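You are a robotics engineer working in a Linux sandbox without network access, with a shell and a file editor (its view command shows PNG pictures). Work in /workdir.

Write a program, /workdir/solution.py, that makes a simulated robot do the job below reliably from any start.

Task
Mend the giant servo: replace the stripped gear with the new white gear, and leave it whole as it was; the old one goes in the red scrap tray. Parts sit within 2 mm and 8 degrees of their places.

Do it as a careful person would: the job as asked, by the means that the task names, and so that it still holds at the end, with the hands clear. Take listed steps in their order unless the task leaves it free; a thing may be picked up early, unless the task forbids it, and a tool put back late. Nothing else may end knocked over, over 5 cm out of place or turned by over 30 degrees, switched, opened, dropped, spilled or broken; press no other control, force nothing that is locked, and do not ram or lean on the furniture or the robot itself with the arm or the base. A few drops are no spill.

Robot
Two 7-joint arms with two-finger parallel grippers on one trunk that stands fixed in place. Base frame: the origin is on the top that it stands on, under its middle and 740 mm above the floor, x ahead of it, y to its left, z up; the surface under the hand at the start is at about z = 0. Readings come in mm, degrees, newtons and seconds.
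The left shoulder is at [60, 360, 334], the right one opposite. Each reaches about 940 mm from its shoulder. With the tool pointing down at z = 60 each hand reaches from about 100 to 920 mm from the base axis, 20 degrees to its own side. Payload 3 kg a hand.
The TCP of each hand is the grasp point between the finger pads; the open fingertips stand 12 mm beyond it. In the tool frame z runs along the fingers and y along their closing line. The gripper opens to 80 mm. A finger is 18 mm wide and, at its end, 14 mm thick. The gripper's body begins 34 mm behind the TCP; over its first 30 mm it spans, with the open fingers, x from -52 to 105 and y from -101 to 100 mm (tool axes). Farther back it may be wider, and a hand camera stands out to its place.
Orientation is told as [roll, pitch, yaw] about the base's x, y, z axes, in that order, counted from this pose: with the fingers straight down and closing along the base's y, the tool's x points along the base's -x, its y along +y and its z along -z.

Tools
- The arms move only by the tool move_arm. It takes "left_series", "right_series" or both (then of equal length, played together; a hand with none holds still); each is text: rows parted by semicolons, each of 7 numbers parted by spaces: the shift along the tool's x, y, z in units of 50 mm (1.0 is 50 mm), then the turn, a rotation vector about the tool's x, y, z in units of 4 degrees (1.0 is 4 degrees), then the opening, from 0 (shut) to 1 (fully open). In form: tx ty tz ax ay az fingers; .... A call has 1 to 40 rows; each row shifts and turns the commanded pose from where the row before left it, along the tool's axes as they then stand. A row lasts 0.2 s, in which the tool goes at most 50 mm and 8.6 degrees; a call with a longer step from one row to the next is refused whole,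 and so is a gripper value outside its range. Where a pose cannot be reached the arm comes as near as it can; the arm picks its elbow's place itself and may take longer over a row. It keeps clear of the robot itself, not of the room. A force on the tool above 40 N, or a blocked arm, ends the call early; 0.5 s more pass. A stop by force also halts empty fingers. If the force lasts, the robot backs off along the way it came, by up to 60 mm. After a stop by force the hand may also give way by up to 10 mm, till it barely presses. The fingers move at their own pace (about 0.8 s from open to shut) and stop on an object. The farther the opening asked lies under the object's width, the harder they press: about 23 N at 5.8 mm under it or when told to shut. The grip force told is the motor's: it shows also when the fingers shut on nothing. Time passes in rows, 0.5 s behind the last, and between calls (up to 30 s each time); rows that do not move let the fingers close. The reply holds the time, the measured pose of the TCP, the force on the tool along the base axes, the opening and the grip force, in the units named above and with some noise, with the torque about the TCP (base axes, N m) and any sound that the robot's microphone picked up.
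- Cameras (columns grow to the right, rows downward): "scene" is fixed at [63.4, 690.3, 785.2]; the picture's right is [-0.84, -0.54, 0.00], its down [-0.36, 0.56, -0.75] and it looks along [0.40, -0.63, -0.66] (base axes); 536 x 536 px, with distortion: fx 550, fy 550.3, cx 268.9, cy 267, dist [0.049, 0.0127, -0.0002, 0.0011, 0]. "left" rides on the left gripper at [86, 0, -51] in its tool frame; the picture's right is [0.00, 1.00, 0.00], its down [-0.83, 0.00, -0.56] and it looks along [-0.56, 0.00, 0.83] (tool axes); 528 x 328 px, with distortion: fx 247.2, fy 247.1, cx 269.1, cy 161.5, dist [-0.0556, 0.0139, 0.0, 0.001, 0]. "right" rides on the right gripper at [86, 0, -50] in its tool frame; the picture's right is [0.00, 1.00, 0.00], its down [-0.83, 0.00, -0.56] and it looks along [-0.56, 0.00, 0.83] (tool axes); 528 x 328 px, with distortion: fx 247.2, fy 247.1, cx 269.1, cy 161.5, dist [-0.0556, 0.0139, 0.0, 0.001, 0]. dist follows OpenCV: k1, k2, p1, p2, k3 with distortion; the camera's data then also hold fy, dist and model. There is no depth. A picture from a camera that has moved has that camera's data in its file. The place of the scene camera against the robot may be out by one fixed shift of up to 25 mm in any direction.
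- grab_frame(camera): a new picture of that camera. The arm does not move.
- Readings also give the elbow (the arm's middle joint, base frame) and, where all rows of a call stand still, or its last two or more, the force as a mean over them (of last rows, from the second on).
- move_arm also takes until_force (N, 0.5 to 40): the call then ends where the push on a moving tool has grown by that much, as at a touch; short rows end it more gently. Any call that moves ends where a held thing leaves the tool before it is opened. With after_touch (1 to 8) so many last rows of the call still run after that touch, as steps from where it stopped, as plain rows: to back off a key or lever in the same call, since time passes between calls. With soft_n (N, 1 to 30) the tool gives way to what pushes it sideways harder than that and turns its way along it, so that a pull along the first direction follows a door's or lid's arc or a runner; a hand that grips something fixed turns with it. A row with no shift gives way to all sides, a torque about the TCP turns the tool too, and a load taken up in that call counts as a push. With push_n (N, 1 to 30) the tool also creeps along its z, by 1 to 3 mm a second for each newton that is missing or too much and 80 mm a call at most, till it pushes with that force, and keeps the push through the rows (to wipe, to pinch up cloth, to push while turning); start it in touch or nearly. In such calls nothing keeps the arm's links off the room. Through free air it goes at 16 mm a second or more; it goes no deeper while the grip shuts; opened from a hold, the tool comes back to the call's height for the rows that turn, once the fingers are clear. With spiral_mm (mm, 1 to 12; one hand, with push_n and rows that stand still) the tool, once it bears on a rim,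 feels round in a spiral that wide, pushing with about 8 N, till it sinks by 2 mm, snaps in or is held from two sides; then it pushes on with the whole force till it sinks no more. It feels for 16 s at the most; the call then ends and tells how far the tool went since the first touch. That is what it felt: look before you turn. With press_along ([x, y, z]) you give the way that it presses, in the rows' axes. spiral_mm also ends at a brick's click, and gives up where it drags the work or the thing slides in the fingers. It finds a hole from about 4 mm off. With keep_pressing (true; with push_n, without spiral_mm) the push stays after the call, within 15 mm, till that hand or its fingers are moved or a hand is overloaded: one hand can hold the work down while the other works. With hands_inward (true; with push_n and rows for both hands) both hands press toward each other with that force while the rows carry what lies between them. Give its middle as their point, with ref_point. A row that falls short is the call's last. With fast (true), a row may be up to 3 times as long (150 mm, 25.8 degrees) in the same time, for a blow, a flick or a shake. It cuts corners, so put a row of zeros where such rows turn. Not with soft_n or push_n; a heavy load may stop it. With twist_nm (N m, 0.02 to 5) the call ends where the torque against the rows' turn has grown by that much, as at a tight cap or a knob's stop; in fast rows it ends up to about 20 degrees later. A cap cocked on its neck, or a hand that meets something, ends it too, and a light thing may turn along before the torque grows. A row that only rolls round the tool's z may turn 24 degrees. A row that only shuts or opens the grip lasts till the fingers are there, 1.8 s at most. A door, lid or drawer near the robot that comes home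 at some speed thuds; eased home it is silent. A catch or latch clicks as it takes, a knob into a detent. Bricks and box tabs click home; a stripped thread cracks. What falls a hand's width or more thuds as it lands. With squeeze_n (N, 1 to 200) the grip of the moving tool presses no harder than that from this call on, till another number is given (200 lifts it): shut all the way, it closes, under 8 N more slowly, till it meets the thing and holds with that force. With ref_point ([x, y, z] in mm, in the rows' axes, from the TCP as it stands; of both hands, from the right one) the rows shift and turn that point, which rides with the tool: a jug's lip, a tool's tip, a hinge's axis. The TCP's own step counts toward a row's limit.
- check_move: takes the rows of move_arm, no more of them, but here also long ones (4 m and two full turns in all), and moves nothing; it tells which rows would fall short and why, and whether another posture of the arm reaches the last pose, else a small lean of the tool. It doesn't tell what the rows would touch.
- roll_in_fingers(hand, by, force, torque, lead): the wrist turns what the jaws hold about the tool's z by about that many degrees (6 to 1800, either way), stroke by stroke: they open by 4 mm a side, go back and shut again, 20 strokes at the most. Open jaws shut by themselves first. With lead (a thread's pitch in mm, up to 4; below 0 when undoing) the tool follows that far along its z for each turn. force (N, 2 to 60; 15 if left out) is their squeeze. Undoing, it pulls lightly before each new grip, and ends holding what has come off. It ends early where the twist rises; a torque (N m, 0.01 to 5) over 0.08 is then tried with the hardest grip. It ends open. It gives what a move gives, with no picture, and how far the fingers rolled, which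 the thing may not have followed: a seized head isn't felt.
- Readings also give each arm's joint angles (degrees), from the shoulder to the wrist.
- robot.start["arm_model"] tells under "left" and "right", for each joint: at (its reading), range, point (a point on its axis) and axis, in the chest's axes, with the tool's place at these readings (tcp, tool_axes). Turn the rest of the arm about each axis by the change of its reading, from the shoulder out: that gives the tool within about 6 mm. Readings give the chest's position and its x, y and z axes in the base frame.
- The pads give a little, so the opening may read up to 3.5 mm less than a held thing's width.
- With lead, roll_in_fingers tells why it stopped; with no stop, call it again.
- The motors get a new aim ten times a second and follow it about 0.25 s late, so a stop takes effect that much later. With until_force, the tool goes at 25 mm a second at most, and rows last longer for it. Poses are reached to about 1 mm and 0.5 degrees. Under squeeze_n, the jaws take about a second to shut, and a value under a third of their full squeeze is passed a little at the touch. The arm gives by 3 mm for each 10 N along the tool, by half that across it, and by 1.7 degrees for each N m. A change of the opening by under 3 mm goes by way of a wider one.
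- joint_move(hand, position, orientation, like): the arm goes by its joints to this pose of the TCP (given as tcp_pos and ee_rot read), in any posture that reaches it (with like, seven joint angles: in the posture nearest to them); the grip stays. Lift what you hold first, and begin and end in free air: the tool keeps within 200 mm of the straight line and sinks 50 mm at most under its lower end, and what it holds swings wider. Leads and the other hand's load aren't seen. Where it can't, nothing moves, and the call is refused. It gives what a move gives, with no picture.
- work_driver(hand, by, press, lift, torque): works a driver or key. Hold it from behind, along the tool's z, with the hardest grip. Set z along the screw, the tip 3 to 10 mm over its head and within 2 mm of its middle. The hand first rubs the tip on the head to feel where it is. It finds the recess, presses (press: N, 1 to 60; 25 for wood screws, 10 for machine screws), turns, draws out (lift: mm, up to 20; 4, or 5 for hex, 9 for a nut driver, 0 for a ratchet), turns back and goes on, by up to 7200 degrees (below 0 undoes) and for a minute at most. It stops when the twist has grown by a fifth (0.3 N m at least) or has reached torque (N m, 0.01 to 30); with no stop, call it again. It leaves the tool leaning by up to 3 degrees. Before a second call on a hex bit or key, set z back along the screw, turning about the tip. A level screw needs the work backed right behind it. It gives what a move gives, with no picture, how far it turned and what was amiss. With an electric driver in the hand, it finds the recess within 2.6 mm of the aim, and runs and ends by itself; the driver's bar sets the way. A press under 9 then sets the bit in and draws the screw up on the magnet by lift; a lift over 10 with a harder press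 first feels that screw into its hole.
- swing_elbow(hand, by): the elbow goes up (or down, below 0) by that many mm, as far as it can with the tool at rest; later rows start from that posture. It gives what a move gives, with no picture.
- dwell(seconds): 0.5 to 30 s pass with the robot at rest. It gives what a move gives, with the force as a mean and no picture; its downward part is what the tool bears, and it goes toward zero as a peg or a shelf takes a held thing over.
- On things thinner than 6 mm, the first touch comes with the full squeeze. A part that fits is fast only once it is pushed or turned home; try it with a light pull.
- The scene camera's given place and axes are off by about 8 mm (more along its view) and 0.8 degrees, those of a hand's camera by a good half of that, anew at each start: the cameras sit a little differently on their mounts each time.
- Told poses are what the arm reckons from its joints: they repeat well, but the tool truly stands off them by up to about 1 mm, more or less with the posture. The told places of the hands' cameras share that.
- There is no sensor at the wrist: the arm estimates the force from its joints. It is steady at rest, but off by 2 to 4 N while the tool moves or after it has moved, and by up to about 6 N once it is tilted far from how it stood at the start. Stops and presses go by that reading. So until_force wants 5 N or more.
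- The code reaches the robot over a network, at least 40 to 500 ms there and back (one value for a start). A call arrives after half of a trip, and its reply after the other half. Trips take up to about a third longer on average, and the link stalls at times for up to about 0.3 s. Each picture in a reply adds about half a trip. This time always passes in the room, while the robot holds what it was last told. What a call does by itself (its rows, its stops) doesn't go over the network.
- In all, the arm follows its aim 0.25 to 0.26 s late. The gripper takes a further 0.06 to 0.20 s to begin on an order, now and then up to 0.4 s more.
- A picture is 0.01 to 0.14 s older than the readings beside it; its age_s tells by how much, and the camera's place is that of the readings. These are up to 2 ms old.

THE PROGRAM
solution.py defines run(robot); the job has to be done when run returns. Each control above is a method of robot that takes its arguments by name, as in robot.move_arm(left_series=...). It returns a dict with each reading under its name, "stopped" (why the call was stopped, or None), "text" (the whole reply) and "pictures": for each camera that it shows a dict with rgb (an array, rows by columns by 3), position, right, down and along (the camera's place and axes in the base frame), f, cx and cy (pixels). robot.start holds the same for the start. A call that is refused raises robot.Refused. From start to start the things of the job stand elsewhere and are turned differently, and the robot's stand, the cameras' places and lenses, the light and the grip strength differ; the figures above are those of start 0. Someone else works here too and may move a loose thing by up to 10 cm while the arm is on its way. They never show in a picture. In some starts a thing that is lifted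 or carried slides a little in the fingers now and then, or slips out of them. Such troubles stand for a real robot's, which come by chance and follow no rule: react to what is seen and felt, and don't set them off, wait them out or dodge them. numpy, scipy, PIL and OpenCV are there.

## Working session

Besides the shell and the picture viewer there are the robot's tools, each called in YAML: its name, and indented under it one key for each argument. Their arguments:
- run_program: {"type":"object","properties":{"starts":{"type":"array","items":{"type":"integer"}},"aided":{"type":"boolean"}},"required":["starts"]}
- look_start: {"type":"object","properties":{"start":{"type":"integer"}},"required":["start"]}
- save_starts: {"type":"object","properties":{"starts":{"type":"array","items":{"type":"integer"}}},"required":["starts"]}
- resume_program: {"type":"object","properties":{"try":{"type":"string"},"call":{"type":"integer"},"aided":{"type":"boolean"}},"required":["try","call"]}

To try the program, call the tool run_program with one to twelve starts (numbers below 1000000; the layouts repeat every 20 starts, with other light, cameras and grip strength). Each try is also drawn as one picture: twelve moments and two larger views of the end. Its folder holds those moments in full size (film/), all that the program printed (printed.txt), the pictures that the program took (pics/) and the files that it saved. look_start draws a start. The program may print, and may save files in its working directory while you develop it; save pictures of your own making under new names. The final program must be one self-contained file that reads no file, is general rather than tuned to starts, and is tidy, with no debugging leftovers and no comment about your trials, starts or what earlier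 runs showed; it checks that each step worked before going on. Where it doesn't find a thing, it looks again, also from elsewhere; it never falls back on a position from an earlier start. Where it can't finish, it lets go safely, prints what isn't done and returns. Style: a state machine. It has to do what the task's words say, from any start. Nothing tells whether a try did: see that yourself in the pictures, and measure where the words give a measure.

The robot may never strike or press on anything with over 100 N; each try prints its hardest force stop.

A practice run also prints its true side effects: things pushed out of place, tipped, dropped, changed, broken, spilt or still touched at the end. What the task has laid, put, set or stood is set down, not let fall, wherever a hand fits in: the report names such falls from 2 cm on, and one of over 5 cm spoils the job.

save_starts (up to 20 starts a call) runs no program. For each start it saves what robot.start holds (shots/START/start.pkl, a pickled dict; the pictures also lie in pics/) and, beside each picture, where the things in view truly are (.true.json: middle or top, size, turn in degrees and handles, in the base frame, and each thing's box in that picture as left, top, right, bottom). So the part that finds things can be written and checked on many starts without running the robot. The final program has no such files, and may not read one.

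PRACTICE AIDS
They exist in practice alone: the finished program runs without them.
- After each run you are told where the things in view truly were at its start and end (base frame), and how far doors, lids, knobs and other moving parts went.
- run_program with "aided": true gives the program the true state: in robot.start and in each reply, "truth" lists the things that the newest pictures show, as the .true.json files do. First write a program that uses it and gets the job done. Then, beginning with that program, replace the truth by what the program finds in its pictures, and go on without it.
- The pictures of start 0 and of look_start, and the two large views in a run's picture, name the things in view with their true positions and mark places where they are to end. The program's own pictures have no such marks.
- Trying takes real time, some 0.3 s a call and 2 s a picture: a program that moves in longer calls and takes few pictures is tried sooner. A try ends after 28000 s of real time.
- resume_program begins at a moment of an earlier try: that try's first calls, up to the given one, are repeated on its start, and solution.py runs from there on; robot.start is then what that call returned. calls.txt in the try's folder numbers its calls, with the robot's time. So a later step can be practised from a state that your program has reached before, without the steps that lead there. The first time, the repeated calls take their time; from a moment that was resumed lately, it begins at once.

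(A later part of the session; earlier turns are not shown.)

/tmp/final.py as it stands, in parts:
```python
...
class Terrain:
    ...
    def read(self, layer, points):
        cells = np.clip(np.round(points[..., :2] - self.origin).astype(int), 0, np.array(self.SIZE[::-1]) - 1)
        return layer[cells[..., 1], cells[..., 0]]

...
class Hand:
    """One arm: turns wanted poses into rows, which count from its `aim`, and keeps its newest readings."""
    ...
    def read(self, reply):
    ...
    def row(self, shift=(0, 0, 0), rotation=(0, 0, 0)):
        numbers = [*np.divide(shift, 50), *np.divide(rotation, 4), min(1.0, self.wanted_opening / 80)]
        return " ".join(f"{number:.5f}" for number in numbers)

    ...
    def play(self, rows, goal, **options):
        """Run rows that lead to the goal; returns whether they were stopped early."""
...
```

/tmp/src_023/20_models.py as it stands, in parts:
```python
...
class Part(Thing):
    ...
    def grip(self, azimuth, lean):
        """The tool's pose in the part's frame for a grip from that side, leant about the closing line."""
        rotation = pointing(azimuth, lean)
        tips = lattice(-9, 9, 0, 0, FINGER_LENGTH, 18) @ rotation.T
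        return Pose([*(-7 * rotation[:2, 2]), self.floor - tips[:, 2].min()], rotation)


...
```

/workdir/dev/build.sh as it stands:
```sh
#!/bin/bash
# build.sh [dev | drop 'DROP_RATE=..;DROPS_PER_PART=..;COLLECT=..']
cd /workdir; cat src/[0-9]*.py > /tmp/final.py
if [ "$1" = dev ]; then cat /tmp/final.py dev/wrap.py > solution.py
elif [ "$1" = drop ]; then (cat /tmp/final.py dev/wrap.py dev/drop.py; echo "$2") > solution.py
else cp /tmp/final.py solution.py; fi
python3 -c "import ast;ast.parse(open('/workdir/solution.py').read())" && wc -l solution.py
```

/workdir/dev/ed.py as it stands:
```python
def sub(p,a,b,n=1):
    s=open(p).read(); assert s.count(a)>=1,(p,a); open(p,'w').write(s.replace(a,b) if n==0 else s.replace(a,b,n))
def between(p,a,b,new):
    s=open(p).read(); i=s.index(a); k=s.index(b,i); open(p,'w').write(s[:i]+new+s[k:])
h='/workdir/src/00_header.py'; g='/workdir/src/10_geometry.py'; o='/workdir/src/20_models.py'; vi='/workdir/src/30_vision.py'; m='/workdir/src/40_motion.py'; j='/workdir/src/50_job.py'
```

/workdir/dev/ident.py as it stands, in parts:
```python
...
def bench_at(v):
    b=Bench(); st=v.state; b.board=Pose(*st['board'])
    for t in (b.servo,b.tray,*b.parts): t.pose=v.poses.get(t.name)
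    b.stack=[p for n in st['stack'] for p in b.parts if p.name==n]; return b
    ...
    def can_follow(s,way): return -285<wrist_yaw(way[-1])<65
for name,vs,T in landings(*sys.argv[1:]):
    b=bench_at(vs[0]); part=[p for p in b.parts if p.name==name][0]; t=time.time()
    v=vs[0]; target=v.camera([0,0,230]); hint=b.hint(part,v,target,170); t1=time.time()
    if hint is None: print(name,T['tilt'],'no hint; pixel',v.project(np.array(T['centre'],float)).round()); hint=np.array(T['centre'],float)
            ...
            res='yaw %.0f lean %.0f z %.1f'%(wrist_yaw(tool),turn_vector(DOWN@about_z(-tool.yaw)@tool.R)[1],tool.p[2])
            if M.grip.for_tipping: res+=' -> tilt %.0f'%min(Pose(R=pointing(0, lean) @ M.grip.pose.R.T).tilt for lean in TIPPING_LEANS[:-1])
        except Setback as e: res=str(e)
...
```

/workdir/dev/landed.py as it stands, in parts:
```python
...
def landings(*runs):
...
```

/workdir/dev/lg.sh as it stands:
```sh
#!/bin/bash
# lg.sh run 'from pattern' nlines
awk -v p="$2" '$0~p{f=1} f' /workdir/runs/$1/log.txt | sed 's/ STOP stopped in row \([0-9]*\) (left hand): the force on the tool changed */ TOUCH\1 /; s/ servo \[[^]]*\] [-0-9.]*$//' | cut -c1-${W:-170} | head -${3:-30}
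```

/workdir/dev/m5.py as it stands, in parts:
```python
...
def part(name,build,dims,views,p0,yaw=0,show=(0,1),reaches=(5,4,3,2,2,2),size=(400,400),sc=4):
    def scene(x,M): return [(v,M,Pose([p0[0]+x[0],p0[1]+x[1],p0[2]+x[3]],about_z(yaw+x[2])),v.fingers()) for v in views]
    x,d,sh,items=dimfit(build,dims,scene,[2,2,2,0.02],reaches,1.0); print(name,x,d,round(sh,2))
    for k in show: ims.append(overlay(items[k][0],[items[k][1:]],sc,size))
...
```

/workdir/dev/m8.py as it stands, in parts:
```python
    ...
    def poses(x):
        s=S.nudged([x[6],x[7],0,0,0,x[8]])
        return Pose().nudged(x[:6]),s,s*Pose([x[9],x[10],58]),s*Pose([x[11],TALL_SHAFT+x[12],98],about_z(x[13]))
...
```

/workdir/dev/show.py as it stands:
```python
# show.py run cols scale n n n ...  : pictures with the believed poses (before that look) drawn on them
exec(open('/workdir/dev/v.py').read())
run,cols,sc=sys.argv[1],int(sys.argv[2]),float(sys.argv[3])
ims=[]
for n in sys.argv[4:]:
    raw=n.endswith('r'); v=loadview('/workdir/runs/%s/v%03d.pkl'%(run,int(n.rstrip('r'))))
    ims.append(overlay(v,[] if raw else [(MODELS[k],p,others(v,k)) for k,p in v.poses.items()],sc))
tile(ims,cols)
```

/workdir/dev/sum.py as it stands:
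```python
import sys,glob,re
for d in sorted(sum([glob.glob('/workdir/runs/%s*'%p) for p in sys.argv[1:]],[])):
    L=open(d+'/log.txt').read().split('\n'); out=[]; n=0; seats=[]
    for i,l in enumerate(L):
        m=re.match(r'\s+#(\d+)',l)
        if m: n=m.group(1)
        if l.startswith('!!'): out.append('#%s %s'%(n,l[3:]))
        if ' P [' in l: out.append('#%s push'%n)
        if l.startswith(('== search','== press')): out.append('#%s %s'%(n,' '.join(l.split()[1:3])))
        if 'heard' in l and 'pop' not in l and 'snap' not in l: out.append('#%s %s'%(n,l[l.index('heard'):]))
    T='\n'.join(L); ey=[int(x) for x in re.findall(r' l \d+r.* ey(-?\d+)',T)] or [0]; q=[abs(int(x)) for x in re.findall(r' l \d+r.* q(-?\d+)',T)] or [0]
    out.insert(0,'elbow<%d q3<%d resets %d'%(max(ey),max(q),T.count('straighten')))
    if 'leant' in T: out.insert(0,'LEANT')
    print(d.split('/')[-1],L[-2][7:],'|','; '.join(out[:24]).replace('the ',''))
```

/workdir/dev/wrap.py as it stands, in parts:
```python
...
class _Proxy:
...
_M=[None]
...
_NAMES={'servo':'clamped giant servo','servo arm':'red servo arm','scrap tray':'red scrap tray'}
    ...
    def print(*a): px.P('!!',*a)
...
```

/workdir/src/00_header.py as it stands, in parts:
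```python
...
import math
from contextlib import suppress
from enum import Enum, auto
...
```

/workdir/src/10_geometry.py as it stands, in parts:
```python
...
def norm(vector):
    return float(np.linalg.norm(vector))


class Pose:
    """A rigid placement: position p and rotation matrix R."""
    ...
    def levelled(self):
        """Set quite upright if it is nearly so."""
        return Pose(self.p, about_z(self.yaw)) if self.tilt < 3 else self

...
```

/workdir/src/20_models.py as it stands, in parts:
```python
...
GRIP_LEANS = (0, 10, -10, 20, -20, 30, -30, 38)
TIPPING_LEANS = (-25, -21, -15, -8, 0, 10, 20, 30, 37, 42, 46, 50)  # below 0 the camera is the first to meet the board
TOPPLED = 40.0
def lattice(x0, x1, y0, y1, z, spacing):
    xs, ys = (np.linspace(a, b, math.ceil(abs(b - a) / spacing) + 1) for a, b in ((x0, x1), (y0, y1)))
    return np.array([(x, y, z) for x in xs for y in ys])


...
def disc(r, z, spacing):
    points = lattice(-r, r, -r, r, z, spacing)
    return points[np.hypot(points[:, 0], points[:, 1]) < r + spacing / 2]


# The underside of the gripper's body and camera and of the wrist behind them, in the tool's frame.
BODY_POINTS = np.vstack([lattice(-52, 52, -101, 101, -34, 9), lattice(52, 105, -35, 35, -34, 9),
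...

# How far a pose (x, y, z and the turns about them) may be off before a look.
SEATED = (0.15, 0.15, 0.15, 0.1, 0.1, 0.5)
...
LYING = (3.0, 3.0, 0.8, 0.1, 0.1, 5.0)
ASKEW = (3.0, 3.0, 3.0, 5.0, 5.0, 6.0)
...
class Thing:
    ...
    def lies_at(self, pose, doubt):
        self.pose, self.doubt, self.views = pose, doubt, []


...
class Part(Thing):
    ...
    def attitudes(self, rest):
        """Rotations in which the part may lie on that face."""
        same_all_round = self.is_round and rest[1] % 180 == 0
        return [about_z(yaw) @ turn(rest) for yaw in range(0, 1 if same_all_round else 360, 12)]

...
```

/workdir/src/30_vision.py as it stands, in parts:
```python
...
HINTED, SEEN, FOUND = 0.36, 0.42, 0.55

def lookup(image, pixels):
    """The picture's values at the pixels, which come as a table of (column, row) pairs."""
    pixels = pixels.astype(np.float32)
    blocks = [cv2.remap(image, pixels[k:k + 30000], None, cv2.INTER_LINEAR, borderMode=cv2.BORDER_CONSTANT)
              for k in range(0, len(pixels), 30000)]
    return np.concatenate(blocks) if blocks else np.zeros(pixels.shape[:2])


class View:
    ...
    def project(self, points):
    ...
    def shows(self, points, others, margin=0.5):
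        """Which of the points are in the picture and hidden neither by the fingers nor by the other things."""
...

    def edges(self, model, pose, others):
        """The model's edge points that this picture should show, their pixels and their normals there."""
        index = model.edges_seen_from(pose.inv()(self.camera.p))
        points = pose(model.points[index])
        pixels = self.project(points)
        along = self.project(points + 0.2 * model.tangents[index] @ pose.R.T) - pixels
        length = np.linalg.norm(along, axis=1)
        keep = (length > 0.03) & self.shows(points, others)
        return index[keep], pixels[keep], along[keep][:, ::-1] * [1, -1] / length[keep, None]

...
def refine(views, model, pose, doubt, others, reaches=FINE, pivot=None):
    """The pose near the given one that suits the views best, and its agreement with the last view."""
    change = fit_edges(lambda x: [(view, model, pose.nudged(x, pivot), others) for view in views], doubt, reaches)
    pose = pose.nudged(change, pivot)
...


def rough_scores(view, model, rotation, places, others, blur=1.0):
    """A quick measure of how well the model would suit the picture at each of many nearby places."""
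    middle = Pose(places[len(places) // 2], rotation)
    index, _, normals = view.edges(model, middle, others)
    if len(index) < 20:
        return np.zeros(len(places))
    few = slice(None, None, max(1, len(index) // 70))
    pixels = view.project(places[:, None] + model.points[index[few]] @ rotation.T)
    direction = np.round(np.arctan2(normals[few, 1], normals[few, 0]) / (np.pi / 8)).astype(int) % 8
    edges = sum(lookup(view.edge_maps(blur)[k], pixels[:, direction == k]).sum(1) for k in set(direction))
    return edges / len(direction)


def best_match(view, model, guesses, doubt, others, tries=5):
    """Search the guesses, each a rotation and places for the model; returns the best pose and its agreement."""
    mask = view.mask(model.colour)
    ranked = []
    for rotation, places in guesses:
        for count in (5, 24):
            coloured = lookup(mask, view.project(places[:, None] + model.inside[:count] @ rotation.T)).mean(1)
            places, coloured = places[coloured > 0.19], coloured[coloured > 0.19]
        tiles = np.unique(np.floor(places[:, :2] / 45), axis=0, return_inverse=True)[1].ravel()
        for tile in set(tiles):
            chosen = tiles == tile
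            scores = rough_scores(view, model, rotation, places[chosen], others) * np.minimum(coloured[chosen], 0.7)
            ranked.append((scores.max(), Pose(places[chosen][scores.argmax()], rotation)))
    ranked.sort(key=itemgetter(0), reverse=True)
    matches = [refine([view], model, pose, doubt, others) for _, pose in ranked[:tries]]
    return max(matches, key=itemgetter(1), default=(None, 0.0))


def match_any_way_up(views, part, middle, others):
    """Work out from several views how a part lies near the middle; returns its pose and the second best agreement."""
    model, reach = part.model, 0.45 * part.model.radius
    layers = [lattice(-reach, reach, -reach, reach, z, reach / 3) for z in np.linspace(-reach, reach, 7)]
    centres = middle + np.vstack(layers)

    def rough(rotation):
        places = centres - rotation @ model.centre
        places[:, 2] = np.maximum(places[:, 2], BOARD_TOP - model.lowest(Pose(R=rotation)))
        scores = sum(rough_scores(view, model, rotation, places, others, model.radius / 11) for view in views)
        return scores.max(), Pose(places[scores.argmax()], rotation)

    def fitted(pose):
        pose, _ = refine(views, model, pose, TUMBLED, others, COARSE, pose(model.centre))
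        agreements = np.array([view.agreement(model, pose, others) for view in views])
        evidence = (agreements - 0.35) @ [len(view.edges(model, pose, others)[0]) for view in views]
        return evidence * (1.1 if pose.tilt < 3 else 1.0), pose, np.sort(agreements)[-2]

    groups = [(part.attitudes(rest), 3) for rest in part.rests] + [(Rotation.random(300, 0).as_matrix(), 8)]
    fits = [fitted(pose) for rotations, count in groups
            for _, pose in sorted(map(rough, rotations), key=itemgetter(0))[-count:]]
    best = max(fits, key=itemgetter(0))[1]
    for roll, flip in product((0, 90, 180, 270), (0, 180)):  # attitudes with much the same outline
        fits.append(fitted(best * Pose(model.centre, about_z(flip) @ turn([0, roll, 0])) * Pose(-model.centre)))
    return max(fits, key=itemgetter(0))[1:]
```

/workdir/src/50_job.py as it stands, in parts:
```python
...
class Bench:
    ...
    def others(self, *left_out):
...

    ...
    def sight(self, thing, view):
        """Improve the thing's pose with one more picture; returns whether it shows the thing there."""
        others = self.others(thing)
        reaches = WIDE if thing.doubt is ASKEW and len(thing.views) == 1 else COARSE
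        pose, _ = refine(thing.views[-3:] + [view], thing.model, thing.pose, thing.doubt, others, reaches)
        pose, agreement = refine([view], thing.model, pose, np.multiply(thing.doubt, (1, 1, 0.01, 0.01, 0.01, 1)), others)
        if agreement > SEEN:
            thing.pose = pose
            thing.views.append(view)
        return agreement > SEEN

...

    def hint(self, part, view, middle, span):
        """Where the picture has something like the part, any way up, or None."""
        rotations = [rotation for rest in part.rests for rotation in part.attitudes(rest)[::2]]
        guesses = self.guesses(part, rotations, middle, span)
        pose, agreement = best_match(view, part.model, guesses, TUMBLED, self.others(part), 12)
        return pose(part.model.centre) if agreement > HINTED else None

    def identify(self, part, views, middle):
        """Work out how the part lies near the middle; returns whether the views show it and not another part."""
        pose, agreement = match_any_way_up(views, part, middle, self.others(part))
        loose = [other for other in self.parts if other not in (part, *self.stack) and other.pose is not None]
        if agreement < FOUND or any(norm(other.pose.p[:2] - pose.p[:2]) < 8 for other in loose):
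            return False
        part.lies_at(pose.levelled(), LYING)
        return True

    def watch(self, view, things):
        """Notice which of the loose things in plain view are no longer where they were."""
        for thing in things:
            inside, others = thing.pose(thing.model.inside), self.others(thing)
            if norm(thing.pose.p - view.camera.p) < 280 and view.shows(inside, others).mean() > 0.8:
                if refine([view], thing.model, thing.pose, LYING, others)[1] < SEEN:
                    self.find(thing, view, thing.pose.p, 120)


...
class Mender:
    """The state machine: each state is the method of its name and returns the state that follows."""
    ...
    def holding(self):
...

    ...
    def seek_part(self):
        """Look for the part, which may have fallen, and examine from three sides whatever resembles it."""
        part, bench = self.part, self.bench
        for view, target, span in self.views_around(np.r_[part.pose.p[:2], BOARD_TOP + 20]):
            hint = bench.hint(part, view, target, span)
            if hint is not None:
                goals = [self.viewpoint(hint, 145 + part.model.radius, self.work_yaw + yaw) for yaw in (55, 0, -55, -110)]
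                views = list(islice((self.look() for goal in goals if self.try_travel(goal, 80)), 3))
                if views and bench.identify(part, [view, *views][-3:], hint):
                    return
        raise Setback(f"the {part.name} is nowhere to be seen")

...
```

View /tmp/m.png

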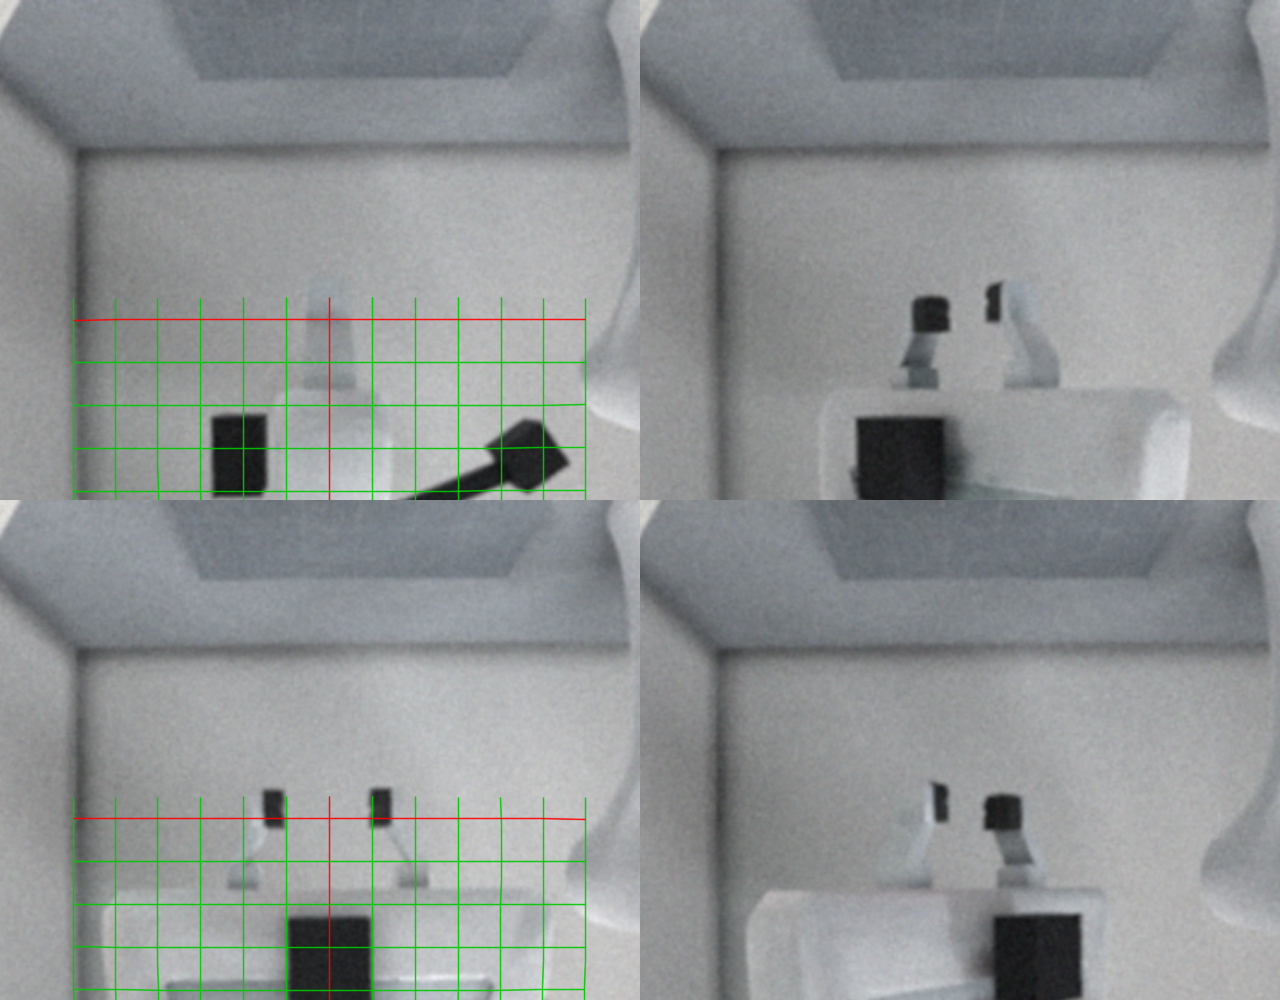

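```bash
cd /workdir
cat > /tmp/e.py <<'E'
exec(open('/workdir/dev/ed.py').read())
between(o,'# The underside of the gripper','# How far a pose','''# The underside of the gripper's body, of the box and the camera at its sides and of the wrist, in the tool's frame.
BODY_POINTS = np.vstack([lattice(-23, 23, -101, 101, -34, 7), lattice(-33, 33, -104, 104, -45, 7),
                         lattice(-52, -30, -22, 22, -43, 7), lattice(33, 106, -26, 26, -60, 7),
                         lattice(68, 89, -26, 26, -44, 7), disc(110, -130, 20), disc(135, -175, 20)])

''')
sub(o,'TIPPING_LEANS = (-25, -21, -15, -8, 0, 10, 20, 30, 37, 42, 46, 50)','TIPPING_LEANS = (-35, -30, -20, -10, 0, 10, 20, 30, 38, 44, 48)')
sub(j,'TIPPING_LEANS[:-1]','TIPPING_LEANS')
between(vi,'def best_match(','def match_any_way_up','''def best_matches(view, model, guesses, doubt, others, tries):
    """Search the guesses, each a rotation and places for the model; returns (pose, agreement), the best first."""
    mask = view.mask(model.colour)
    by_tile = defaultdict(list)
    for rotation, places in guesses:
        for count in (5, 24):
            coloured = lookup(mask, view.project(places[:, None] + model.inside[:count] @ rotation.T)).mean(1)
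            places, coloured = places[coloured > 0.19], coloured[coloured > 0.19]
        tiles = np.floor(places[:, :2] / 45) @ [1, 1000]
        for tile in np.unique(tiles):
            chosen = tiles == tile
            scores = rough_scores(view, model, rotation, places[chosen], others) * np.minimum(coloured[chosen], 0.7)
            by_tile[tile].append((scores.max(), Pose(places[chosen][scores.argmax()], rotation)))
    ranked = best_first([entry for entries in by_tile.values() for entry in best_first(entries)[:3]])
    return best_first([refine([view], model, pose, doubt, others) for _, pose in ranked[:tries]], by=1)


def best_match(view, model, guesses, doubt, others, tries=6):
    return next(iter(best_matches(view, model, guesses, doubt, others, tries)), (None, 0.0))


''')
sub(vi,'def lookup(image','''def best_first(entries, by=0):
    return sorted(entries, key=itemgetter(by), reverse=True)


def lookup(image''')
sub(h,'from contextlib','from collections import defaultdict\nfrom contextlib')
sub(vi,'''for _, pose in sorted(map(rough, rotations), key=itemgetter(0))[-count:]]''','''for _, pose in best_first(map(rough, rotations))[:count]]''')
sub(vi,'best = max(fits, key=itemgetter(0))[1]','best = best_first(fits)[0][1]')
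sub(vi,'return max(fits, key=itemgetter(0))[1:]','return best_first(fits)[0][1:]')
sub(vi,'''        evidence = (agreements - 0.35) @ [len(view.edges(model, pose, others)[0]) for view in views]
        return evidence * (1.1 if pose.tilt < 3 else 1.0), pose, np.sort(agreements)[-2]
''','''        evidence = (agreements - 0.35) @ [len(view.edges(model, pose, others)[0]) for view in views]
        in_view = [view.shows(pose(model.inside), others, 0.0).mean() > 0.5 for view in views]
        return evidence * (1.1 if pose.tilt < 3 else 1.0), pose, np.sort(agreements * in_view)[-2]
''')
between(j,'    def hint(self','    def identify(','''    def hints(self, part, view, middle, span):
        """Up to two places where the picture has something like the part, any way up."""
        rotations = [rotation for rest in part.rests for rotation in part.attitudes(rest)]
        guesses = self.guesses(part, rotations, middle, span)
        places = []
        for pose, agreement in best_matches(view, part.model, guesses, ASKEW, self.others(part), 36):
            if agreement > HINTED and all(norm(pose(part.model.centre) - place) > 30 for place in places):
                places.append(pose(part.model.centre))
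        return places[:2]

''')
sub(j,'''            hint = bench.hint(part, view, target, span)
            if hint is not None:
''','''            for hint in bench.hints(part, view, target, span):
''')
s=open('/workdir/dev/ident.py').read()
s=s.replace("hint=b.hint(part,v,target,170); t1=time.time()","hs=b.hints(part,v,target,170); t1=time.time(); d=[norm(x-T['centre']) for x in hs]; hint=hs[int(np.argmin(d))] if hs and min(d)<25 else None; print(np.round(d),end=' ')\n    for x in hs:\n        if x is not hint and b.identify(part,vs[:3],x): print('FALSE ACCEPT',np.round(x-b.board.p),part.pose.tilt)").replace('TIPPING_LEANS[:-1]','TIPPING_LEANS')
open('/workdir/dev/ident.py','w').write(s)
E
python3 /tmp/e.py; python3 dev/ident.py 024
```

```text
[ 1. 32.] FALSE ACCEPT [ 58. 137.  35.] 0.0
gear cover    true   0 rel [ 54. 110.  19.]| hint off [ 0. -1. -1.] | True tilt   0 dc [-0.  1. -0.] | yaw -89 lean 0 z 37.8 | 6+10+0s
[158.  91.] output gear 121 no hint; pixel [272. 155.]
output gear   true 121 rel [ 30. 108.  10.]| hint off [0. 0. 0.] | True tilt 121 dc [0. 0. 0.] | yaw -115 lean -10 z 32.7 -> tilt 63 | 11+10+0s
[185.   1.] brass gear    true 173 rel [172.  23.  -3.]| hint off [ 1.  0. -0.] | False tilt   0 dc [-149.   46.  118.] |  | 1+6+0s
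[ 1. 91.] stripped gear true 137 rel [ 47. -93.   9.]| hint off [-0. -1. -0.] | True tilt 136 dc [-0. -0.  0.] | there is no room to grip the stripped gear | 1+7+0s
[ 10. 180.] white gear    true   0 rel [ -70. -160.   15.]| hint off [-0. -6. -8.] | True tilt   0 dc [ 0.  0. -0.] | yaw -45 lean 0 z 38.1 | 10+6+0s
[  7. 102.] white gear    true   0 rel [ -54. -120.    7.]| hint off [ 2.  7. -1.] | True tilt   0 dc [ 1.  0. -0.] | yaw -75 lean 0 z 30.4 | 9+7+0s
[  8. 148.] servo arm     true   0 rel [ 26. 121.   7.]| hint off [-1. -8.  0.] | True tilt   0 dc [-1. -1.  0.] | yaw -89 lean 0 z 26.2 | 1+8+0s
[ 1. 51.] gear cover    true 180 rel [  35. -209.   19.]| hint off [0. 1. 1.] | True tilt 179 dc [-0.  0.  1.] | yaw -172 lean -20 z 37.4 -> tilt 112 | 6+9+0s
[117.   7.] output gear   true   0 rel [-23. -88.  13.]| hint off [-2. -6. -4.] | True tilt   0 dc [-1. -1.  0.] | yaw -96 lean 20 z 35.9 | 9+5+0s
[9.] servo arm     true   0 rel [ 12. 129.   7.]| hint off [ 0. -9.  0.] | True tilt   0 dc [ 1. -0. -0.] | yaw -89 lean 0 z 25.5 | 1+4+0s
[1.] gear cover    true 180 rel [-130.  -50.   19.]| hint off [-1. -1. -1.] | True tilt 179 dc [ 0. -0. -1.] | yaw -100 lean 48 z 34.2 -> tilt 98 | 6+4+0s
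[1.] brass gear    true   0 rel [ 36. 319.   8.]| hint off [-0.  1.  1.] | True tilt   0 dc [-0.  1.  1.] | yaw -84 lean 0 z 32.1 | 1+4+0s
[2.] stripped gear true 180 rel [   7. -118.   11.]| hint off [ 0. -2. -1.] | True tilt 177 dc [ 0. -1. -0.] | yaw -242 lean -30 z 32.2 -> tilt 100 | 1+3+0s
[  0. 123.] white gear    true 180 rel [-65. -88.   7.]| hint off [ 0. -0. -0.] | True tilt 176 dc [ 0. -0. -0.] | yaw 7 lean -10 z 28.9 -> tilt 121 | 8+6+0s
[  7. 139.] servo arm     true   0 rel [ 25. 127.   7.]| hint off [-0. -7.  0.] | True tilt   0 dc [-0.  2.  0.] | yaw -89 lean 0 z 26.0 | 1+6+0s
[11.] gear cover    true  20 rel [   1. -208.   34.]| hint off [-4.  9.  6.] | True tilt  19 dc [0. 1. 0.] | yaw -86 lean 0 z 56.0 | 4+4+0s
```

```bash
cd /workdir; cat > /tmp/fh.py <<'E'
__name__='x'
src=open('/workdir/dev/ident.py').read(); exec(src[:src.index('for name,vs,T in landings')])
L=landings('024')
for k in (1,8,4):
  name,vs,T=L[k]; b=bench_at(vs[0]); part=[p for p in b.parts if p.name==name][0]; oth=b.others(part)
  for v in vs[:1]:
    rot=[r for rest in part.rests for r in part.attitudes(rest)]
    out=best_matches(v,part.model,b.guesses(part,rot,v.camera([0,0,230]),170),ASKEW,oth,36)
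    print(name,v.name); seen=[]
    for p,a in out:
        c=p(part.model.centre)
        if all(norm(c-s)>15 for s in seen):
            seen.append(c); print('   ',np.round(c-b.board.p),'d%.0f tilt %.0f ag %.2f n %d shown %.2f dist %.0f'%(norm(c-T['centre']),p.tilt,a,len(v.edges(part.model,p,oth)[0]),v.shows(p(part.model.inside),oth,0).mean(),norm(c-v.camera.p)))
        if len(seen)>5: break
E
python3 /tmp/fh.py
```

```text
output gear 024_start41/v085
    [ 68. -46.  15.] d158 tilt 90 ag 0.72 n 20 shown 0.08 dist 363
    [ 71. 190.  14.] d91 tilt 92 ag 0.64 n 54 shown 0.08 dist 222
    [ 16. -21.  49.] d135 tilt 90 ag 0.54 n 28 shown 0.83 dist 320
    [ 29. 105.  11.] d3 tilt 122 ag 0.54 n 99 shown 1.00 dist 257
    [ 27. 120.  12.] d13 tilt 178 ag 0.45 n 99 shown 1.00 dist 247
    [ 52. -46.  16.] d156 tilt 90 ag 0.40 n 35 shown 0.65 dist 362
output gear 024_start42/v088
    [  23. -196.   15.] d117 tilt 90 ag 0.92 n 33 shown 0.08 dist 309
    [-25. -93.   9.] d7 tilt 120 ag 0.64 n 98 shown 1.00 dist 252
    [ -64. -149.   13.] d74 tilt 179 ag 0.63 n 112 shown 0.92 dist 289
    [  19. -179.   14.] d100 tilt 91 ag 0.48 n 59 shown 0.28 dist 297
    [ -95. -194.   10.] d128 tilt 118 ag 0.37 n 95 shown 1.00 dist 330
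    [  61. -180.   14.] d125 tilt 90 ag 0.26 n 62 shown 0.38 dist 301
white gear 024_start41/v156
    [ -70. -166.    7.] d10 tilt 1 ag 0.78 n 91 shown 1.00 dist 279
    [-17.   0.  76.] d180 tilt 98 ag 0.68 n 57 shown 0.80 dist 153
    [  33. -289.   16.] d165 tilt 90 ag 0.62 n 25 shown 0.25 dist 374
    [ 36. -84.  10.] d130 tilt 137 ag 0.33 n 92 shown 0.87 dist 251
    [  -0. -252.    9.] d116 tilt 137 ag 0.29 n 34 shown 0.22 dist 343
    [  29. -242.    9.] d129 tilt 137 ag 0.24 n 40 shown 0.78 dist 342
```

```bash
cd /workdir; cat > /tmp/e.py <<'E'
exec(open('/workdir/dev/ed.py').read())
sub(vi,'return edges / len(direction)','return edges / max(len(direction), 60)')
sub(vi,'''        in_view = [view.shows(pose(model.inside), others, 0.0).mean() > 0.5 for view in views]
''','''        in_view = [view.share_shown(model, pose, others) > 0.5 for view in views]
''')
sub(vi,'''    def edges(self, model, pose, others):''','''    def share_shown(self, model, pose, others):
        return self.shows(pose(model.inside), others, 0.0).mean()

    def edges(self, model, pose, others):''')
between(j,'    def hints(self','    def watch(','''    def is_taken(self, place, part):
        """Whether another loose part is known to lie there."""
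        loose = [other for other in self.parts if other not in (part, *self.stack) and other.pose is not None]
        return any(norm(other.pose.p[:2] - place[:2]) < 12 for other in loose)

    def hints(self, part, view, middle, span):
        """Up to two places where the picture has something like the part, any way up."""
        model, others = part.model, self.others(part)
        rotations = [rotation for rest in part.rests for rotation in part.attitudes(rest)]
        places = []
        for pose, agreement in best_matches(view, model, self.guesses(part, rotations, middle, span), ASKEW, others, 36):
            place = pose(model.centre)
            if agreement > HINTED and view.share_shown(model, pose, others) > 0.5 and not self.is_taken(place, part):
                places += [place] if all(norm(place - other) > 35 for other in places) else []
        return places[:2]

    def identify(self, part, views, middle):
        """Work out how the part lies near the middle; returns whether the views show it there."""
        pose, agreement = match_any_way_up(views, part, middle, self.others(part))
        if agreement < FOUND or self.is_taken(pose.p, part):
            return False
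        part.lies_at(pose.levelled(), LYING)
        return True

''')
sub(j,'''            inside, others = thing.pose(thing.model.inside), self.others(thing)
            if norm(thing.pose.p - view.camera.p) < 280 and view.shows(inside, others).mean() > 0.8:''','''            others = self.others(thing)
            if norm(thing.pose.p - view.camera.p) < 280 and view.share_shown(thing.model, thing.pose, others) > 0.8:''')
E
python3 /tmp/e.py; python3 dev/ident.py 024 | cut -c1-170
```

```text
[ 1. 38.] gear cover    true   0 rel [ 54. 110.  19.]| hint off [ 0. -1. -1.] | True tilt   0 dc [-0.  1. -0.] | yaw -89 lean 0 z 37.8 | 6+9+0s
[118.   3.] output gear   true 121 rel [ 30. 108.  10.]| hint off [-1. -3.  1.] | True tilt 121 dc [0. 0. 0.] | yaw -115 lean -10 z 32.7 -> tilt 63 | 11+7+0s
[185.   1.] brass gear    true 173 rel [172.  23.  -3.]| hint off [ 1.  0. -0.] | False tilt   0 dc [-149.   46.  118.] |  | 1+6+0s
[ 1. 91.] stripped gear true 137 rel [ 47. -93.   9.]| hint off [-0. -1. -0.] | True tilt 136 dc [-0. -0.  0.] | there is no room to grip the stripped gear | 1+7+0s
[ 10. 180.] white gear    true   0 rel [ -70. -160.   15.]| hint off [-0. -6. -8.] | True tilt   0 dc [ 0.  0. -0.] | yaw -45 lean 0 z 38.1 | 10+6+0s
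[  7. 102.] white gear    true   0 rel [ -54. -120.    7.]| hint off [ 2.  7. -1.] | True tilt   0 dc [ 1.  0. -0.] | yaw -75 lean 0 z 30.4 | 9+7+0s
[  8. 148.] servo arm     true   0 rel [ 26. 121.   7.]| hint off [-1. -8.  0.] | True tilt   0 dc [-1. -1.  0.] | yaw -89 lean 0 z 26.2 | 1+8+0s
[ 1. 51.] gear cover    true 180 rel [  35. -209.   19.]| hint off [0. 1. 1.] | True tilt 179 dc [-0.  0.  1.] | yaw -172 lean -20 z 37.4 -> tilt 112 | 6+10+0s
[ 7. 74.] output gear   true   0 rel [-23. -88.  13.]| hint off [-2. -6. -4.] | True tilt   0 dc [-1. -1.  0.] | yaw -96 lean 20 z 35.9 | 11+8+0s
[9.] servo arm     true   0 rel [ 12. 129.   7.]| hint off [ 0. -9.  0.] | True tilt   0 dc [ 1. -0. -0.] | yaw -89 lean 0 z 25.5 | 1+5+0s
[1.] gear cover    true 180 rel [-130.  -50.   19.]| hint off [-1. -1. -1.] | True tilt 179 dc [ 0. -0. -1.] | yaw -100 lean 48 z 34.2 -> tilt 98 | 7+5+0s
[1.] brass gear    true   0 rel [ 36. 319.   8.]| hint off [-0.  1.  1.] | True tilt   0 dc [-0.  1.  1.] | yaw -84 lean 0 z 32.1 | 1+4+0s
[2.] stripped gear true 180 rel [   7. -118.   11.]| hint off [ 0. -2. -1.] | True tilt 177 dc [ 0. -1. -0.] | yaw -242 lean -30 z 32.2 -> tilt 100 | 1+4+0s
[  0. 123.] white gear    true 180 rel [-65. -88.   7.]| hint off [ 0. -0. -0.] | True tilt 176 dc [ 0. -0. -0.] | yaw 7 lean -10 z 28.9 -> tilt 121 | 9+7+0s
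[  7. 134.] servo arm     true   0 rel [ 25. 127.   7.]| hint off [-0. -7.  0.] | True tilt   0 dc [-0.  2.  0.] | yaw -89 lean 0 z 26.0 | 1+8+0s
[19.] gear cover    true  20 rel [   1. -208.   34.]| hint off [ 12.  10. -11.] | True tilt  19 dc [0. 1. 0.] | yaw -86 lean 0 z 56.0 | 5+5+0s
```

```bash
cd /workdir; cat > dev/drop.py <<'E'

# ======== dev: injected drops (practice of the recovery only)
import os,re
_seed=int(re.search(r'start(\d+)',os.getcwd()).group(1)) if re.search(r'start(\d+)',os.getcwd()) else int.from_bytes(os.urandom(2),'little')
_rng=np.random.default_rng(_seed); _count={}; _fresh=[False]
_follow=Hand.follow
def follow(self,poses,stride=40,opening=None):
    m=_M[0]; lifting=len(poses)==1 and stride==10 and poses[0].p[2]>self.pose.p[2]+15
    if (self.side=='left' and m.hold is not None and m.holding() and (len(poses)>4 or lifting) and not m.grip.for_tipping and m.part.name not in _count
            and len(_count)<DROPS and _rng.random()<(LIFT_RATE if lifting else DROP_RATE)*WEIGHT.get(m.part.name,1)):
        _count[m.part.name]=1
        rows=self.rows([(p,stride) for p in poses]); k=int(_rng.integers(len(rows)//2,len(rows))) if lifting else int(_rng.integers(0,min(len(rows)-1,4)))
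        wide='%.4f'%((self.opening+8)/80); rows+=[self.row()]*3
        rows=rows[:k]+[r.rsplit(' ',1)[0]+' '+wide for r in rows[k:k+3]]+rows[k+3:]
        self.play(rows,poses[-1])
        print('DROP',m.part.name,'row',k,'lift' if lifting else 'carry'); _fresh[0]=True
        return
    return _follow(self,poses,stride,opening)
Hand.follow=follow
_search=Mender.search
def search(self):
    px=self.hand.robot; name=_NAMES.get(self.part.name,self.part.name); px.truth.pop(name,None)
    try: return _search(self)
    finally:
        T=px.truth.get(name); print('LANDED' if _fresh[0] else 'LIES',T and '%s tilt %d'%(np.round(np.array(T['centre'])-self.bench.servo.pose.p).astype(int),T['tilt']),'seen %.0f'%self.part.pose.tilt); _fresh[0]=False
Mender.search=search
WEIGHT={}
E
dev/build.sh drop 'DROP_RATE=0.45;LIFT_RATE=0.12;DROPS=3'
```

```text
1599 solution.py
```

run_program:
  starts: [42,44,46]
  aided: true

```text
start 42: the program ran to its end; ended at 449 s after 264 calls; force stops 0; side effects: none; picture: runs/027_start42/film.png
truly, at the start (base frame, mm): white gear middle [287.0, -20.0, 27.0], turned -90.0 degrees; gear cover middle [357.0, 140.0, 89.0], turned -90.0 degrees; red servo arm middle [357.0, 156.0, 117.0], turned -90.0 degrees; red scrap tray top [298.0, -111.0, 16.0], turned 136.0 degrees; servo leaflet middle [646.0, 157.0, 133.0], turned -90.0 degrees; clamped giant servo middle [357.0, 140.0, 66.0], turned -90.0 degrees; servo project board middle [357.0, 140.0, 14.0], turned -90.0 degrees; red scrap tray middle [298.0, -111.0, 23.0], turned 136.0 degrees
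truly, at the end (base frame, mm): white gear middle [287.0, -20.0, 27.0], turned -90.0 degrees; output gear middle [356.0, 156.0, 106.0], turned -90.0 degrees; gear cover middle [357.0, 141.0, 89.0], turned -90.0 degrees; red servo arm middle [401.0, 145.0, 35.0], turned -89.0 degrees; red scrap tray top [298.0, -111.0, 16.0], turned 136.0 degrees; clamped giant servo middle [357.0, 141.0, 66.0], turned -90.0 degrees; servo project board middle [357.0, 140.0, 14.0], turned -90.0 degrees; servo leaflet middle [646.0, 157.0, 133.0], turned -90.0 degrees; red scrap tray middle [298.0, -111.0, 23.0], turned 136.0 degrees; white signal plug middle [387.0, -642.0, 5.0], turned -90.0 degrees

start 44: the program ran to its end; ended at 128 s after 76 calls; force stops 0; side effects: none; picture: runs/027_start44/film.png
truly, at the start (base frame, mm): white gear middle [287.0, -120.0, 27.0], turned -90.0 degrees; gear cover middle [357.0, 40.0, 89.0], turned -90.0 degrees; red servo arm middle [357.0, 56.0, 117.0], turned -90.0 degrees; red scrap tray top [366.0, -77.0, 16.0], turned -1.0 degrees; servo leaflet middle [643.0, 21.0, 133.0], turned -89.0 degrees; red scrap tray middle [366.0, -77.0, 23.0], turned -1.0 degrees; clamped giant servo middle [357.0, 40.0, 66.0], turned -90.0 degrees; servo project board middle [357.0, 40.0, 14.0], turned -90.0 degrees
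truly, at the end (base frame, mm): white gear middle [287.0, -120.0, 27.0], turned -90.0 degrees; output gear middle [357.0, 56.0, 106.0], turned -90.0 degrees; gear cover middle [357.0, 40.0, 89.0], turned -90.0 degrees; red servo arm middle [367.0, 139.0, 19.0], turned 91.0 degrees; red scrap tray top [366.0, -77.0, 16.0], turned -1.0 degrees; clamped giant servo middle [357.0, 40.0, 66.0], turned -90.0 degrees; servo project board middle [357.0, 40.0, 14.0], turned -90.0 degrees; red scrap tray middle [366.0, -77.0, 23.0], turned -1.0 degrees; servo leaflet middle [643.0, 21.0, 133.0], turned -89.0 degrees; white signal plug middle [387.0, -742.0, 5.0], turned -90.0 degrees

start 46: the program ran to its end; ended at 203 s after 117 calls; force stops 0; side effects: none; picture: runs/027_start46/film.png
truly, at the start (base frame, mm): white gear middle [237.0, -120.0, 27.0], turned -90.0 degrees; gear cover middle [307.0, 40.0, 89.0], turned -90.0 degrees; red servo arm middle [307.0, 56.0, 117.0], turned -90.0 degrees; red scrap tray top [222.0, -211.0, 16.0], turned 62.0 degrees; servo leaflet middle [600.0, 37.0, 133.0], turned -90.0 degrees; clamped giant servo middle [307.0, 40.0, 66.0], turned -90.0 degrees
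truly, at the end (base frame, mm): white gear middle [237.0, -120.0, 27.0], turned -90.0 degrees; output gear middle [307.0, 56.0, 106.0], turned -92.0 degrees; gear cover middle [307.0, 40.0, 89.0], turned -90.0 degrees; red servo arm middle [339.0, -259.0, 19.0], turned -177.0 degrees; red scrap tray top [222.0, -211.0, 16.0], turned 62.0 degrees; red scrap tray middle [222.0, -211.0, 23.0], turned 62.0 degrees; clamped giant servo middle [307.0, 40.0, 66.0], turned -90.0 degrees; servo project board middle [307.0, 40.0, 14.0], turned -90.0 degrees; white signal plug middle [337.0, -742.0, 5.0], turned -90.0 degrees; servo leaflet middle [600.0, 37.0, 133.0], turned -90.0 degrees
```

```bash
cd /workdir; sed -i 's/out\[:24\]/out[:40]/; s/if l.startswith((.== search.,.== press.))/if l.startswith(("== tip","== press"))/' dev/sum.py; python3 dev/sum.py 027
```

```text
027_start42 t448 | elbow<413 q3<46 resets 1; #22 heard: thud']; #22 DROP servo arm row 1 carry; #23 PARK: servo arm has left fingers; #164 LANDED [45  5 23] tilt 90 seen 90; #164 APPROACH: there is no room to grip servo arm; #177 LIES [45  5 23] tilt 90 seen 90; #177 APPROACH: there is no room to grip servo arm; #238 LIES [45  5 23] tilt 90 seen 90; #238 APPROACH: there is no room to grip servo arm; #263 LIES [45  5 23] tilt 90 seen 90; #263 APPROACH: there is no room to grip servo arm; #264 not done: stripped gear is not in scrap tray; #264 not done: white gear is not in its place; #264 not done: servo arm is not in its place
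027_start44 t128 | elbow<422 q3<34 resets 0; #22 DROP servo arm row 2 carry; #23 PARK: servo arm has left fingers; #36 LANDED [10 99  7] tilt 180 seen 179; #36 APPROACH: there is no room to grip servo arm; #49 LIES [10 99  7] tilt 180 seen 179; #49 APPROACH: there is no room to grip servo arm; #62 LIES [10 99  7] tilt 180 seen 179; #62 APPROACH: there is no room to grip servo arm; #75 LIES [10 99  7] tilt 180 seen 179; #75 APPROACH: there is no room to grip servo arm; #76 not done: stripped gear is not in scrap tray; #76 not done: white gear is not in its place; #76 not done: servo arm is not in its place
027_start46 t203 | LEANT; elbow<469 q3<117 resets 1; #22 DROP servo arm row 2 carry; #23 PARK: servo arm has left fingers; #36 LANDED [-91 -18   9] tilt 90 seen 89; #48 tip servo; #75 LIES [  33 -299    7] tilt 180 seen 7; #77 APPROACH: there is no room to grip servo arm; #90 LIES [  33 -299    7] tilt 180 seen 6; #90 APPROACH: there is no room to grip servo arm; #103 LIES [  33 -299    7] tilt 180 seen 0; #103 APPROACH: there is no room to grip servo arm; #116 LIES [  33 -299    7] tilt 180 seen 6; #116 APPROACH: there is no room to grip servo arm; #117 not done: stripped gear is not in scrap tray; #117 not done: white gear is not in its place; #117 not done: servo arm is not in its place
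```

```bash
cd /workdir; W=250 dev/lg.sh 027_start46 'LANDED' 42 | grep -v "ag:\|check:" ; grep -n leant runs/027_start46/log.txt | cut -c1-330 | head -5
```

```text
!! LANDED [-91 -18   9] tilt 90 seen 89
   -> servo arm at [214.4  21.9  12.7] yaw -12.1 tilt 89.1 | true [215.0, 22.0] z8.0 yaw -14.0 tilt 90 hold 
== approach servo arm t54 cpu12
   #39 t65.5 l 22r   [262.5, 11.3, 95.8] [0.0, -0.1, -12.3] F [1.7, -0.6, -0.6] op 77.0 gf 0.1 ey272 q26  
   #40 picture
   #41 t67.6 l 6r   [219.4, 21.2, 50.1] [-0.1, 0.1, -12.7] F [2.0, 0.2, -1.1] op 77.0 gf 0.0 ey245 q20  
   #42 picture
   -> servo arm at [214.2  21.8  13.1] yaw -10.0 tilt 89.1 | true [215.0, 22.0] z8.0 yaw -14.0 tilt 90 hold 
== grasp servo arm t68 cpu13
   #43 t68.9 l 2r   [219.3, 21.1, 50.1] [-0.1, 0.1, -10.0] F [1.7, -0.4, -0.7] op 77.0 gf 0.0 ey244 q19  
   #44 t71.1 l 8r U [219.1, 20.1, 28.2] [-0.1, 0.1, -9.9] F [0.7, -1.1, 1.9] op 77.0 gf 0.1 ey222 q12  
   #45 t72.2 l 2r   [219.5, 21.2, 27.9] [-0.1, 0.1, -10.0] F [0.6, -1.4, 1.1] op 77.0 gf 0.0 ey222 q12  
   #46 t73.6 l 3r   [219.5, 21.2, 27.8] [-0.1, 0.1, -10.0] F [0.2, -1.5, 1.0] op 62.9 gf 23.3 ey222 q12  
   -> servo arm at [214.2  21.8  13.1] yaw -10.0 tilt 89.1 | true [215.0, 22.0] z8.0 yaw -14.0 tilt 90 hold [12.29  0.    5.86]
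== lift servo arm t74 cpu13
   #47 t75.7 l 7r   [219.2, 20.8, 82.7] [-0.1, 0.1, -9.9] F [0.9, 0.1, -2.2] op 62.9 gf 22.6 ey270 q31  
   #48 picture
   -> servo arm at [213.7  21.7  67.7] yaw -9.5 tilt 89.2 | true [215.0, 21.0] z63.0 yaw -14.0 tilt 90 hold [12.53 -0.11  6.22]
== tip servo arm t76 cpu13
   #50 t81.1 l 16r   [346.6, -227.0, 61.9] [0.3, -35.2, -90.0] F [0.0, -2.2, -3.6] op 62.9 gf 22.9 ey205 q30  
   #51 picture
   #52 t83.0 l 10r U [343.6, -230.9, 56.9] [0.5, -35.7, -90.4] F [2.0, 0.1, -1.4] op 62.9 gf 23.0 ey195 q27 STOP stopped in row 5 (left hand): the arm was blocked (forearm o ['the left forearm leant on something, up to 44 N', 'hardest press of base, 
   #53 t84.2 l 9r U [342.0, -233.9, 57.8] [0.7, -36.0, -90.6] F [0.1, -0.4, -0.4] op 62.9 gf 22.9 ey192 q26 STOP stopped in row 3 (left hand): the arm was blocked (forearm o ['the left forearm leant on something, up to 42 N', 'hardest press of base, 
   #54 t85.6 l 3r   [341.7, -234.3, 57.9] [0.7, -36.1, -90.6] F [0.8, -0.2, -0.4] op 77.0 gf 0.0 ey191 q26  ['the left forearm leant on something, up to 11 N', 'hardest press of base, trunk or arm so far: 43 N']
   -> servo arm at [ 341.9 -233.1   38.8] yaw -92.7 tilt 53.1 | true [339.0, -259.0] z12.0 yaw -87.0 tilt 180 hold 
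== search servo arm t86 cpu14
   #56 t87.8 l 7r   [341.9, -184.1, 170.9] [-0.1, 0.0, -89.7] F [1.5, -1.0, -1.2] op 77.0 gf 0.1 ey251 q58  ['the left forearm leant on something, up to 8 N', 'hardest press of base, trunk or arm so far: 43 N']
   #57 picture
   #59 t95.3 l 10r   [237.1, -222.5, 121.3] [0.2, -0.1, -34.7] F [1.4, -2.9, -2.6] op 80.0 gf 0.1 ey190 q46  ['hardest press of base, trunk or arm so far: 43 N']
   #60 picture
   #62 t98.3 l 10r   [248.7, -217.4, 121.3] [-0.1, -0.1, -89.9] F [2.9, -1.8, -0.2] op 80.0 gf 0.0 ey206 q54  ['hardest press of base, trunk or arm so far: 43 N']
   #63 picture
   #65 t101.5 l 10r   [258.7, -223.2, 120.4] [-0.1, -0.2, -144.9] F [0.7, -1.4, 0.4] op 80.0 gf 0.1 ey213 q60  ['hardest press of base, trunk or arm so far: 43 N']
   #66 picture
83:   #52 t83.0 l 10r U [343.6, -230.9, 56.9] [0.5, -35.7, -90.4] F [2.0, 0.1, -1.4] op 62.9 gf 23.0 ey195 q27 STOP stopped in row 5 (left hand): the arm was blocked (forearm o ['the left forearm leant on something, up to 44 N', 'hardest press of base, trunk or arm so far: 43 N']
84:   #53 t84.2 l 9r U [342.0, -233.9, 57.8] [0.7, -36.0, -90.6] F [0.1, -0.4, -0.4] op 62.9 gf 22.9 ey192 q26 STOP stopped in row 3 (left hand): the arm was blocked (forearm o ['the left forearm leant on something, up to 42 N', 'hardest press of base, trunk or arm so far: 43 N']
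85:   #54 t85.6 l 3r   [341.7, -234.3, 57.9] [0.7, -36.1, -90.6] F [0.8, -0.2, -0.4] op 77.0 gf 0.0 ey191 q26  ['the left forearm leant on something, up to 11 N', 'hardest press of base, trunk or arm so far: 43 N']
88:   #56 t87.8 l 7r   [341.9, -184.1, 170.9] [-0.1, 0.0, -89.7] F [1.5, -1.0, -1.2] op 77.0 gf 0.1 ey251 q58  ['the left forearm leant on something, up to 8 N', 'hardest press of base, trunk or arm so far: 43 N']
```

```bash
cd /workdir; python3 dev/show.py 027_start46 3 0.8 36r 41 45 51 66r 75 ; cp /tmp/m.png /tmp/a.png; python3 dev/show.py 027_start42 3 0.8 27r 161r 164r; cp /tmp/m.png /tmp/b.png; python3 dev/show.py 027_start44 3 0.8 27r 33r 36r; python3 -c "
import cv2,numpy as np
cv2.imwrite('/tmp/m.png',np.vstack([cv2.imread(f) for f in ('/tmp/a.png','/tmp/b.png','/tmp/m.png')]))"; grep -n picture runs/027_start46/log.txt | head -24 | tr '\n' ' '
```

```text
6:   #5 picture 10:   #7 picture 13:   #9 picture 15:   #11 picture 20:   #13 picture 26:   #16 picture 35:   #20 picture 41:   #23 picture 49:   #27 picture 52:   #30 picture 54:   #33 picture 56:   #36 picture 62:   #40 picture 65:   #42 picture 76:   #48 picture 81:   #51 picture 89:   #57 picture 92:   #60 picture 95:   #63 picture 98:   #66 picture 101:   #69 picture 103:   #72 picture 106:   #75 picture 120:   #81 picture Traceback (most recent call last):
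  File "/workdir/dev/show.py", line 6, in <module>
    raw=n.endswith('r'); v=loadview('/workdir/runs/%s/v%03d.pkl'%(run,int(n.rstrip('r'))))
                           ~~~~~~~~^^^^^^^^^^^^^^^^^^^^^^^^^^^^^^^^^^^^^^^^^^^^^^^^^^^^^^^
  File "<string>", line 7, in loadview
FileNotFoundError: [Errno 2] No such file or directory: '/workdir/runs/027_start46/v041.pkl'
Traceback (most recent call last):
  File "<string>", line 3, in <module>
    cv2.imwrite('/tmp/m.png',np.vstack([cv2.imread(f) for f in ('/tmp/a.png','/tmp/b.png','/tmp/m.png')]))
                             ~~~~~~~~~^^^^^^^^^^^^^^^^^^^^^^^^^^^^^^^^^^^^^^^^^^^^^^^^^^^^^^^^^^^^^^^^^^^
ValueError: all the input array dimensions except for the concatenation axis must match exactly, but along dimension 1, the array at index 0 has size 1280 and the array at index 1 has size 1266
```

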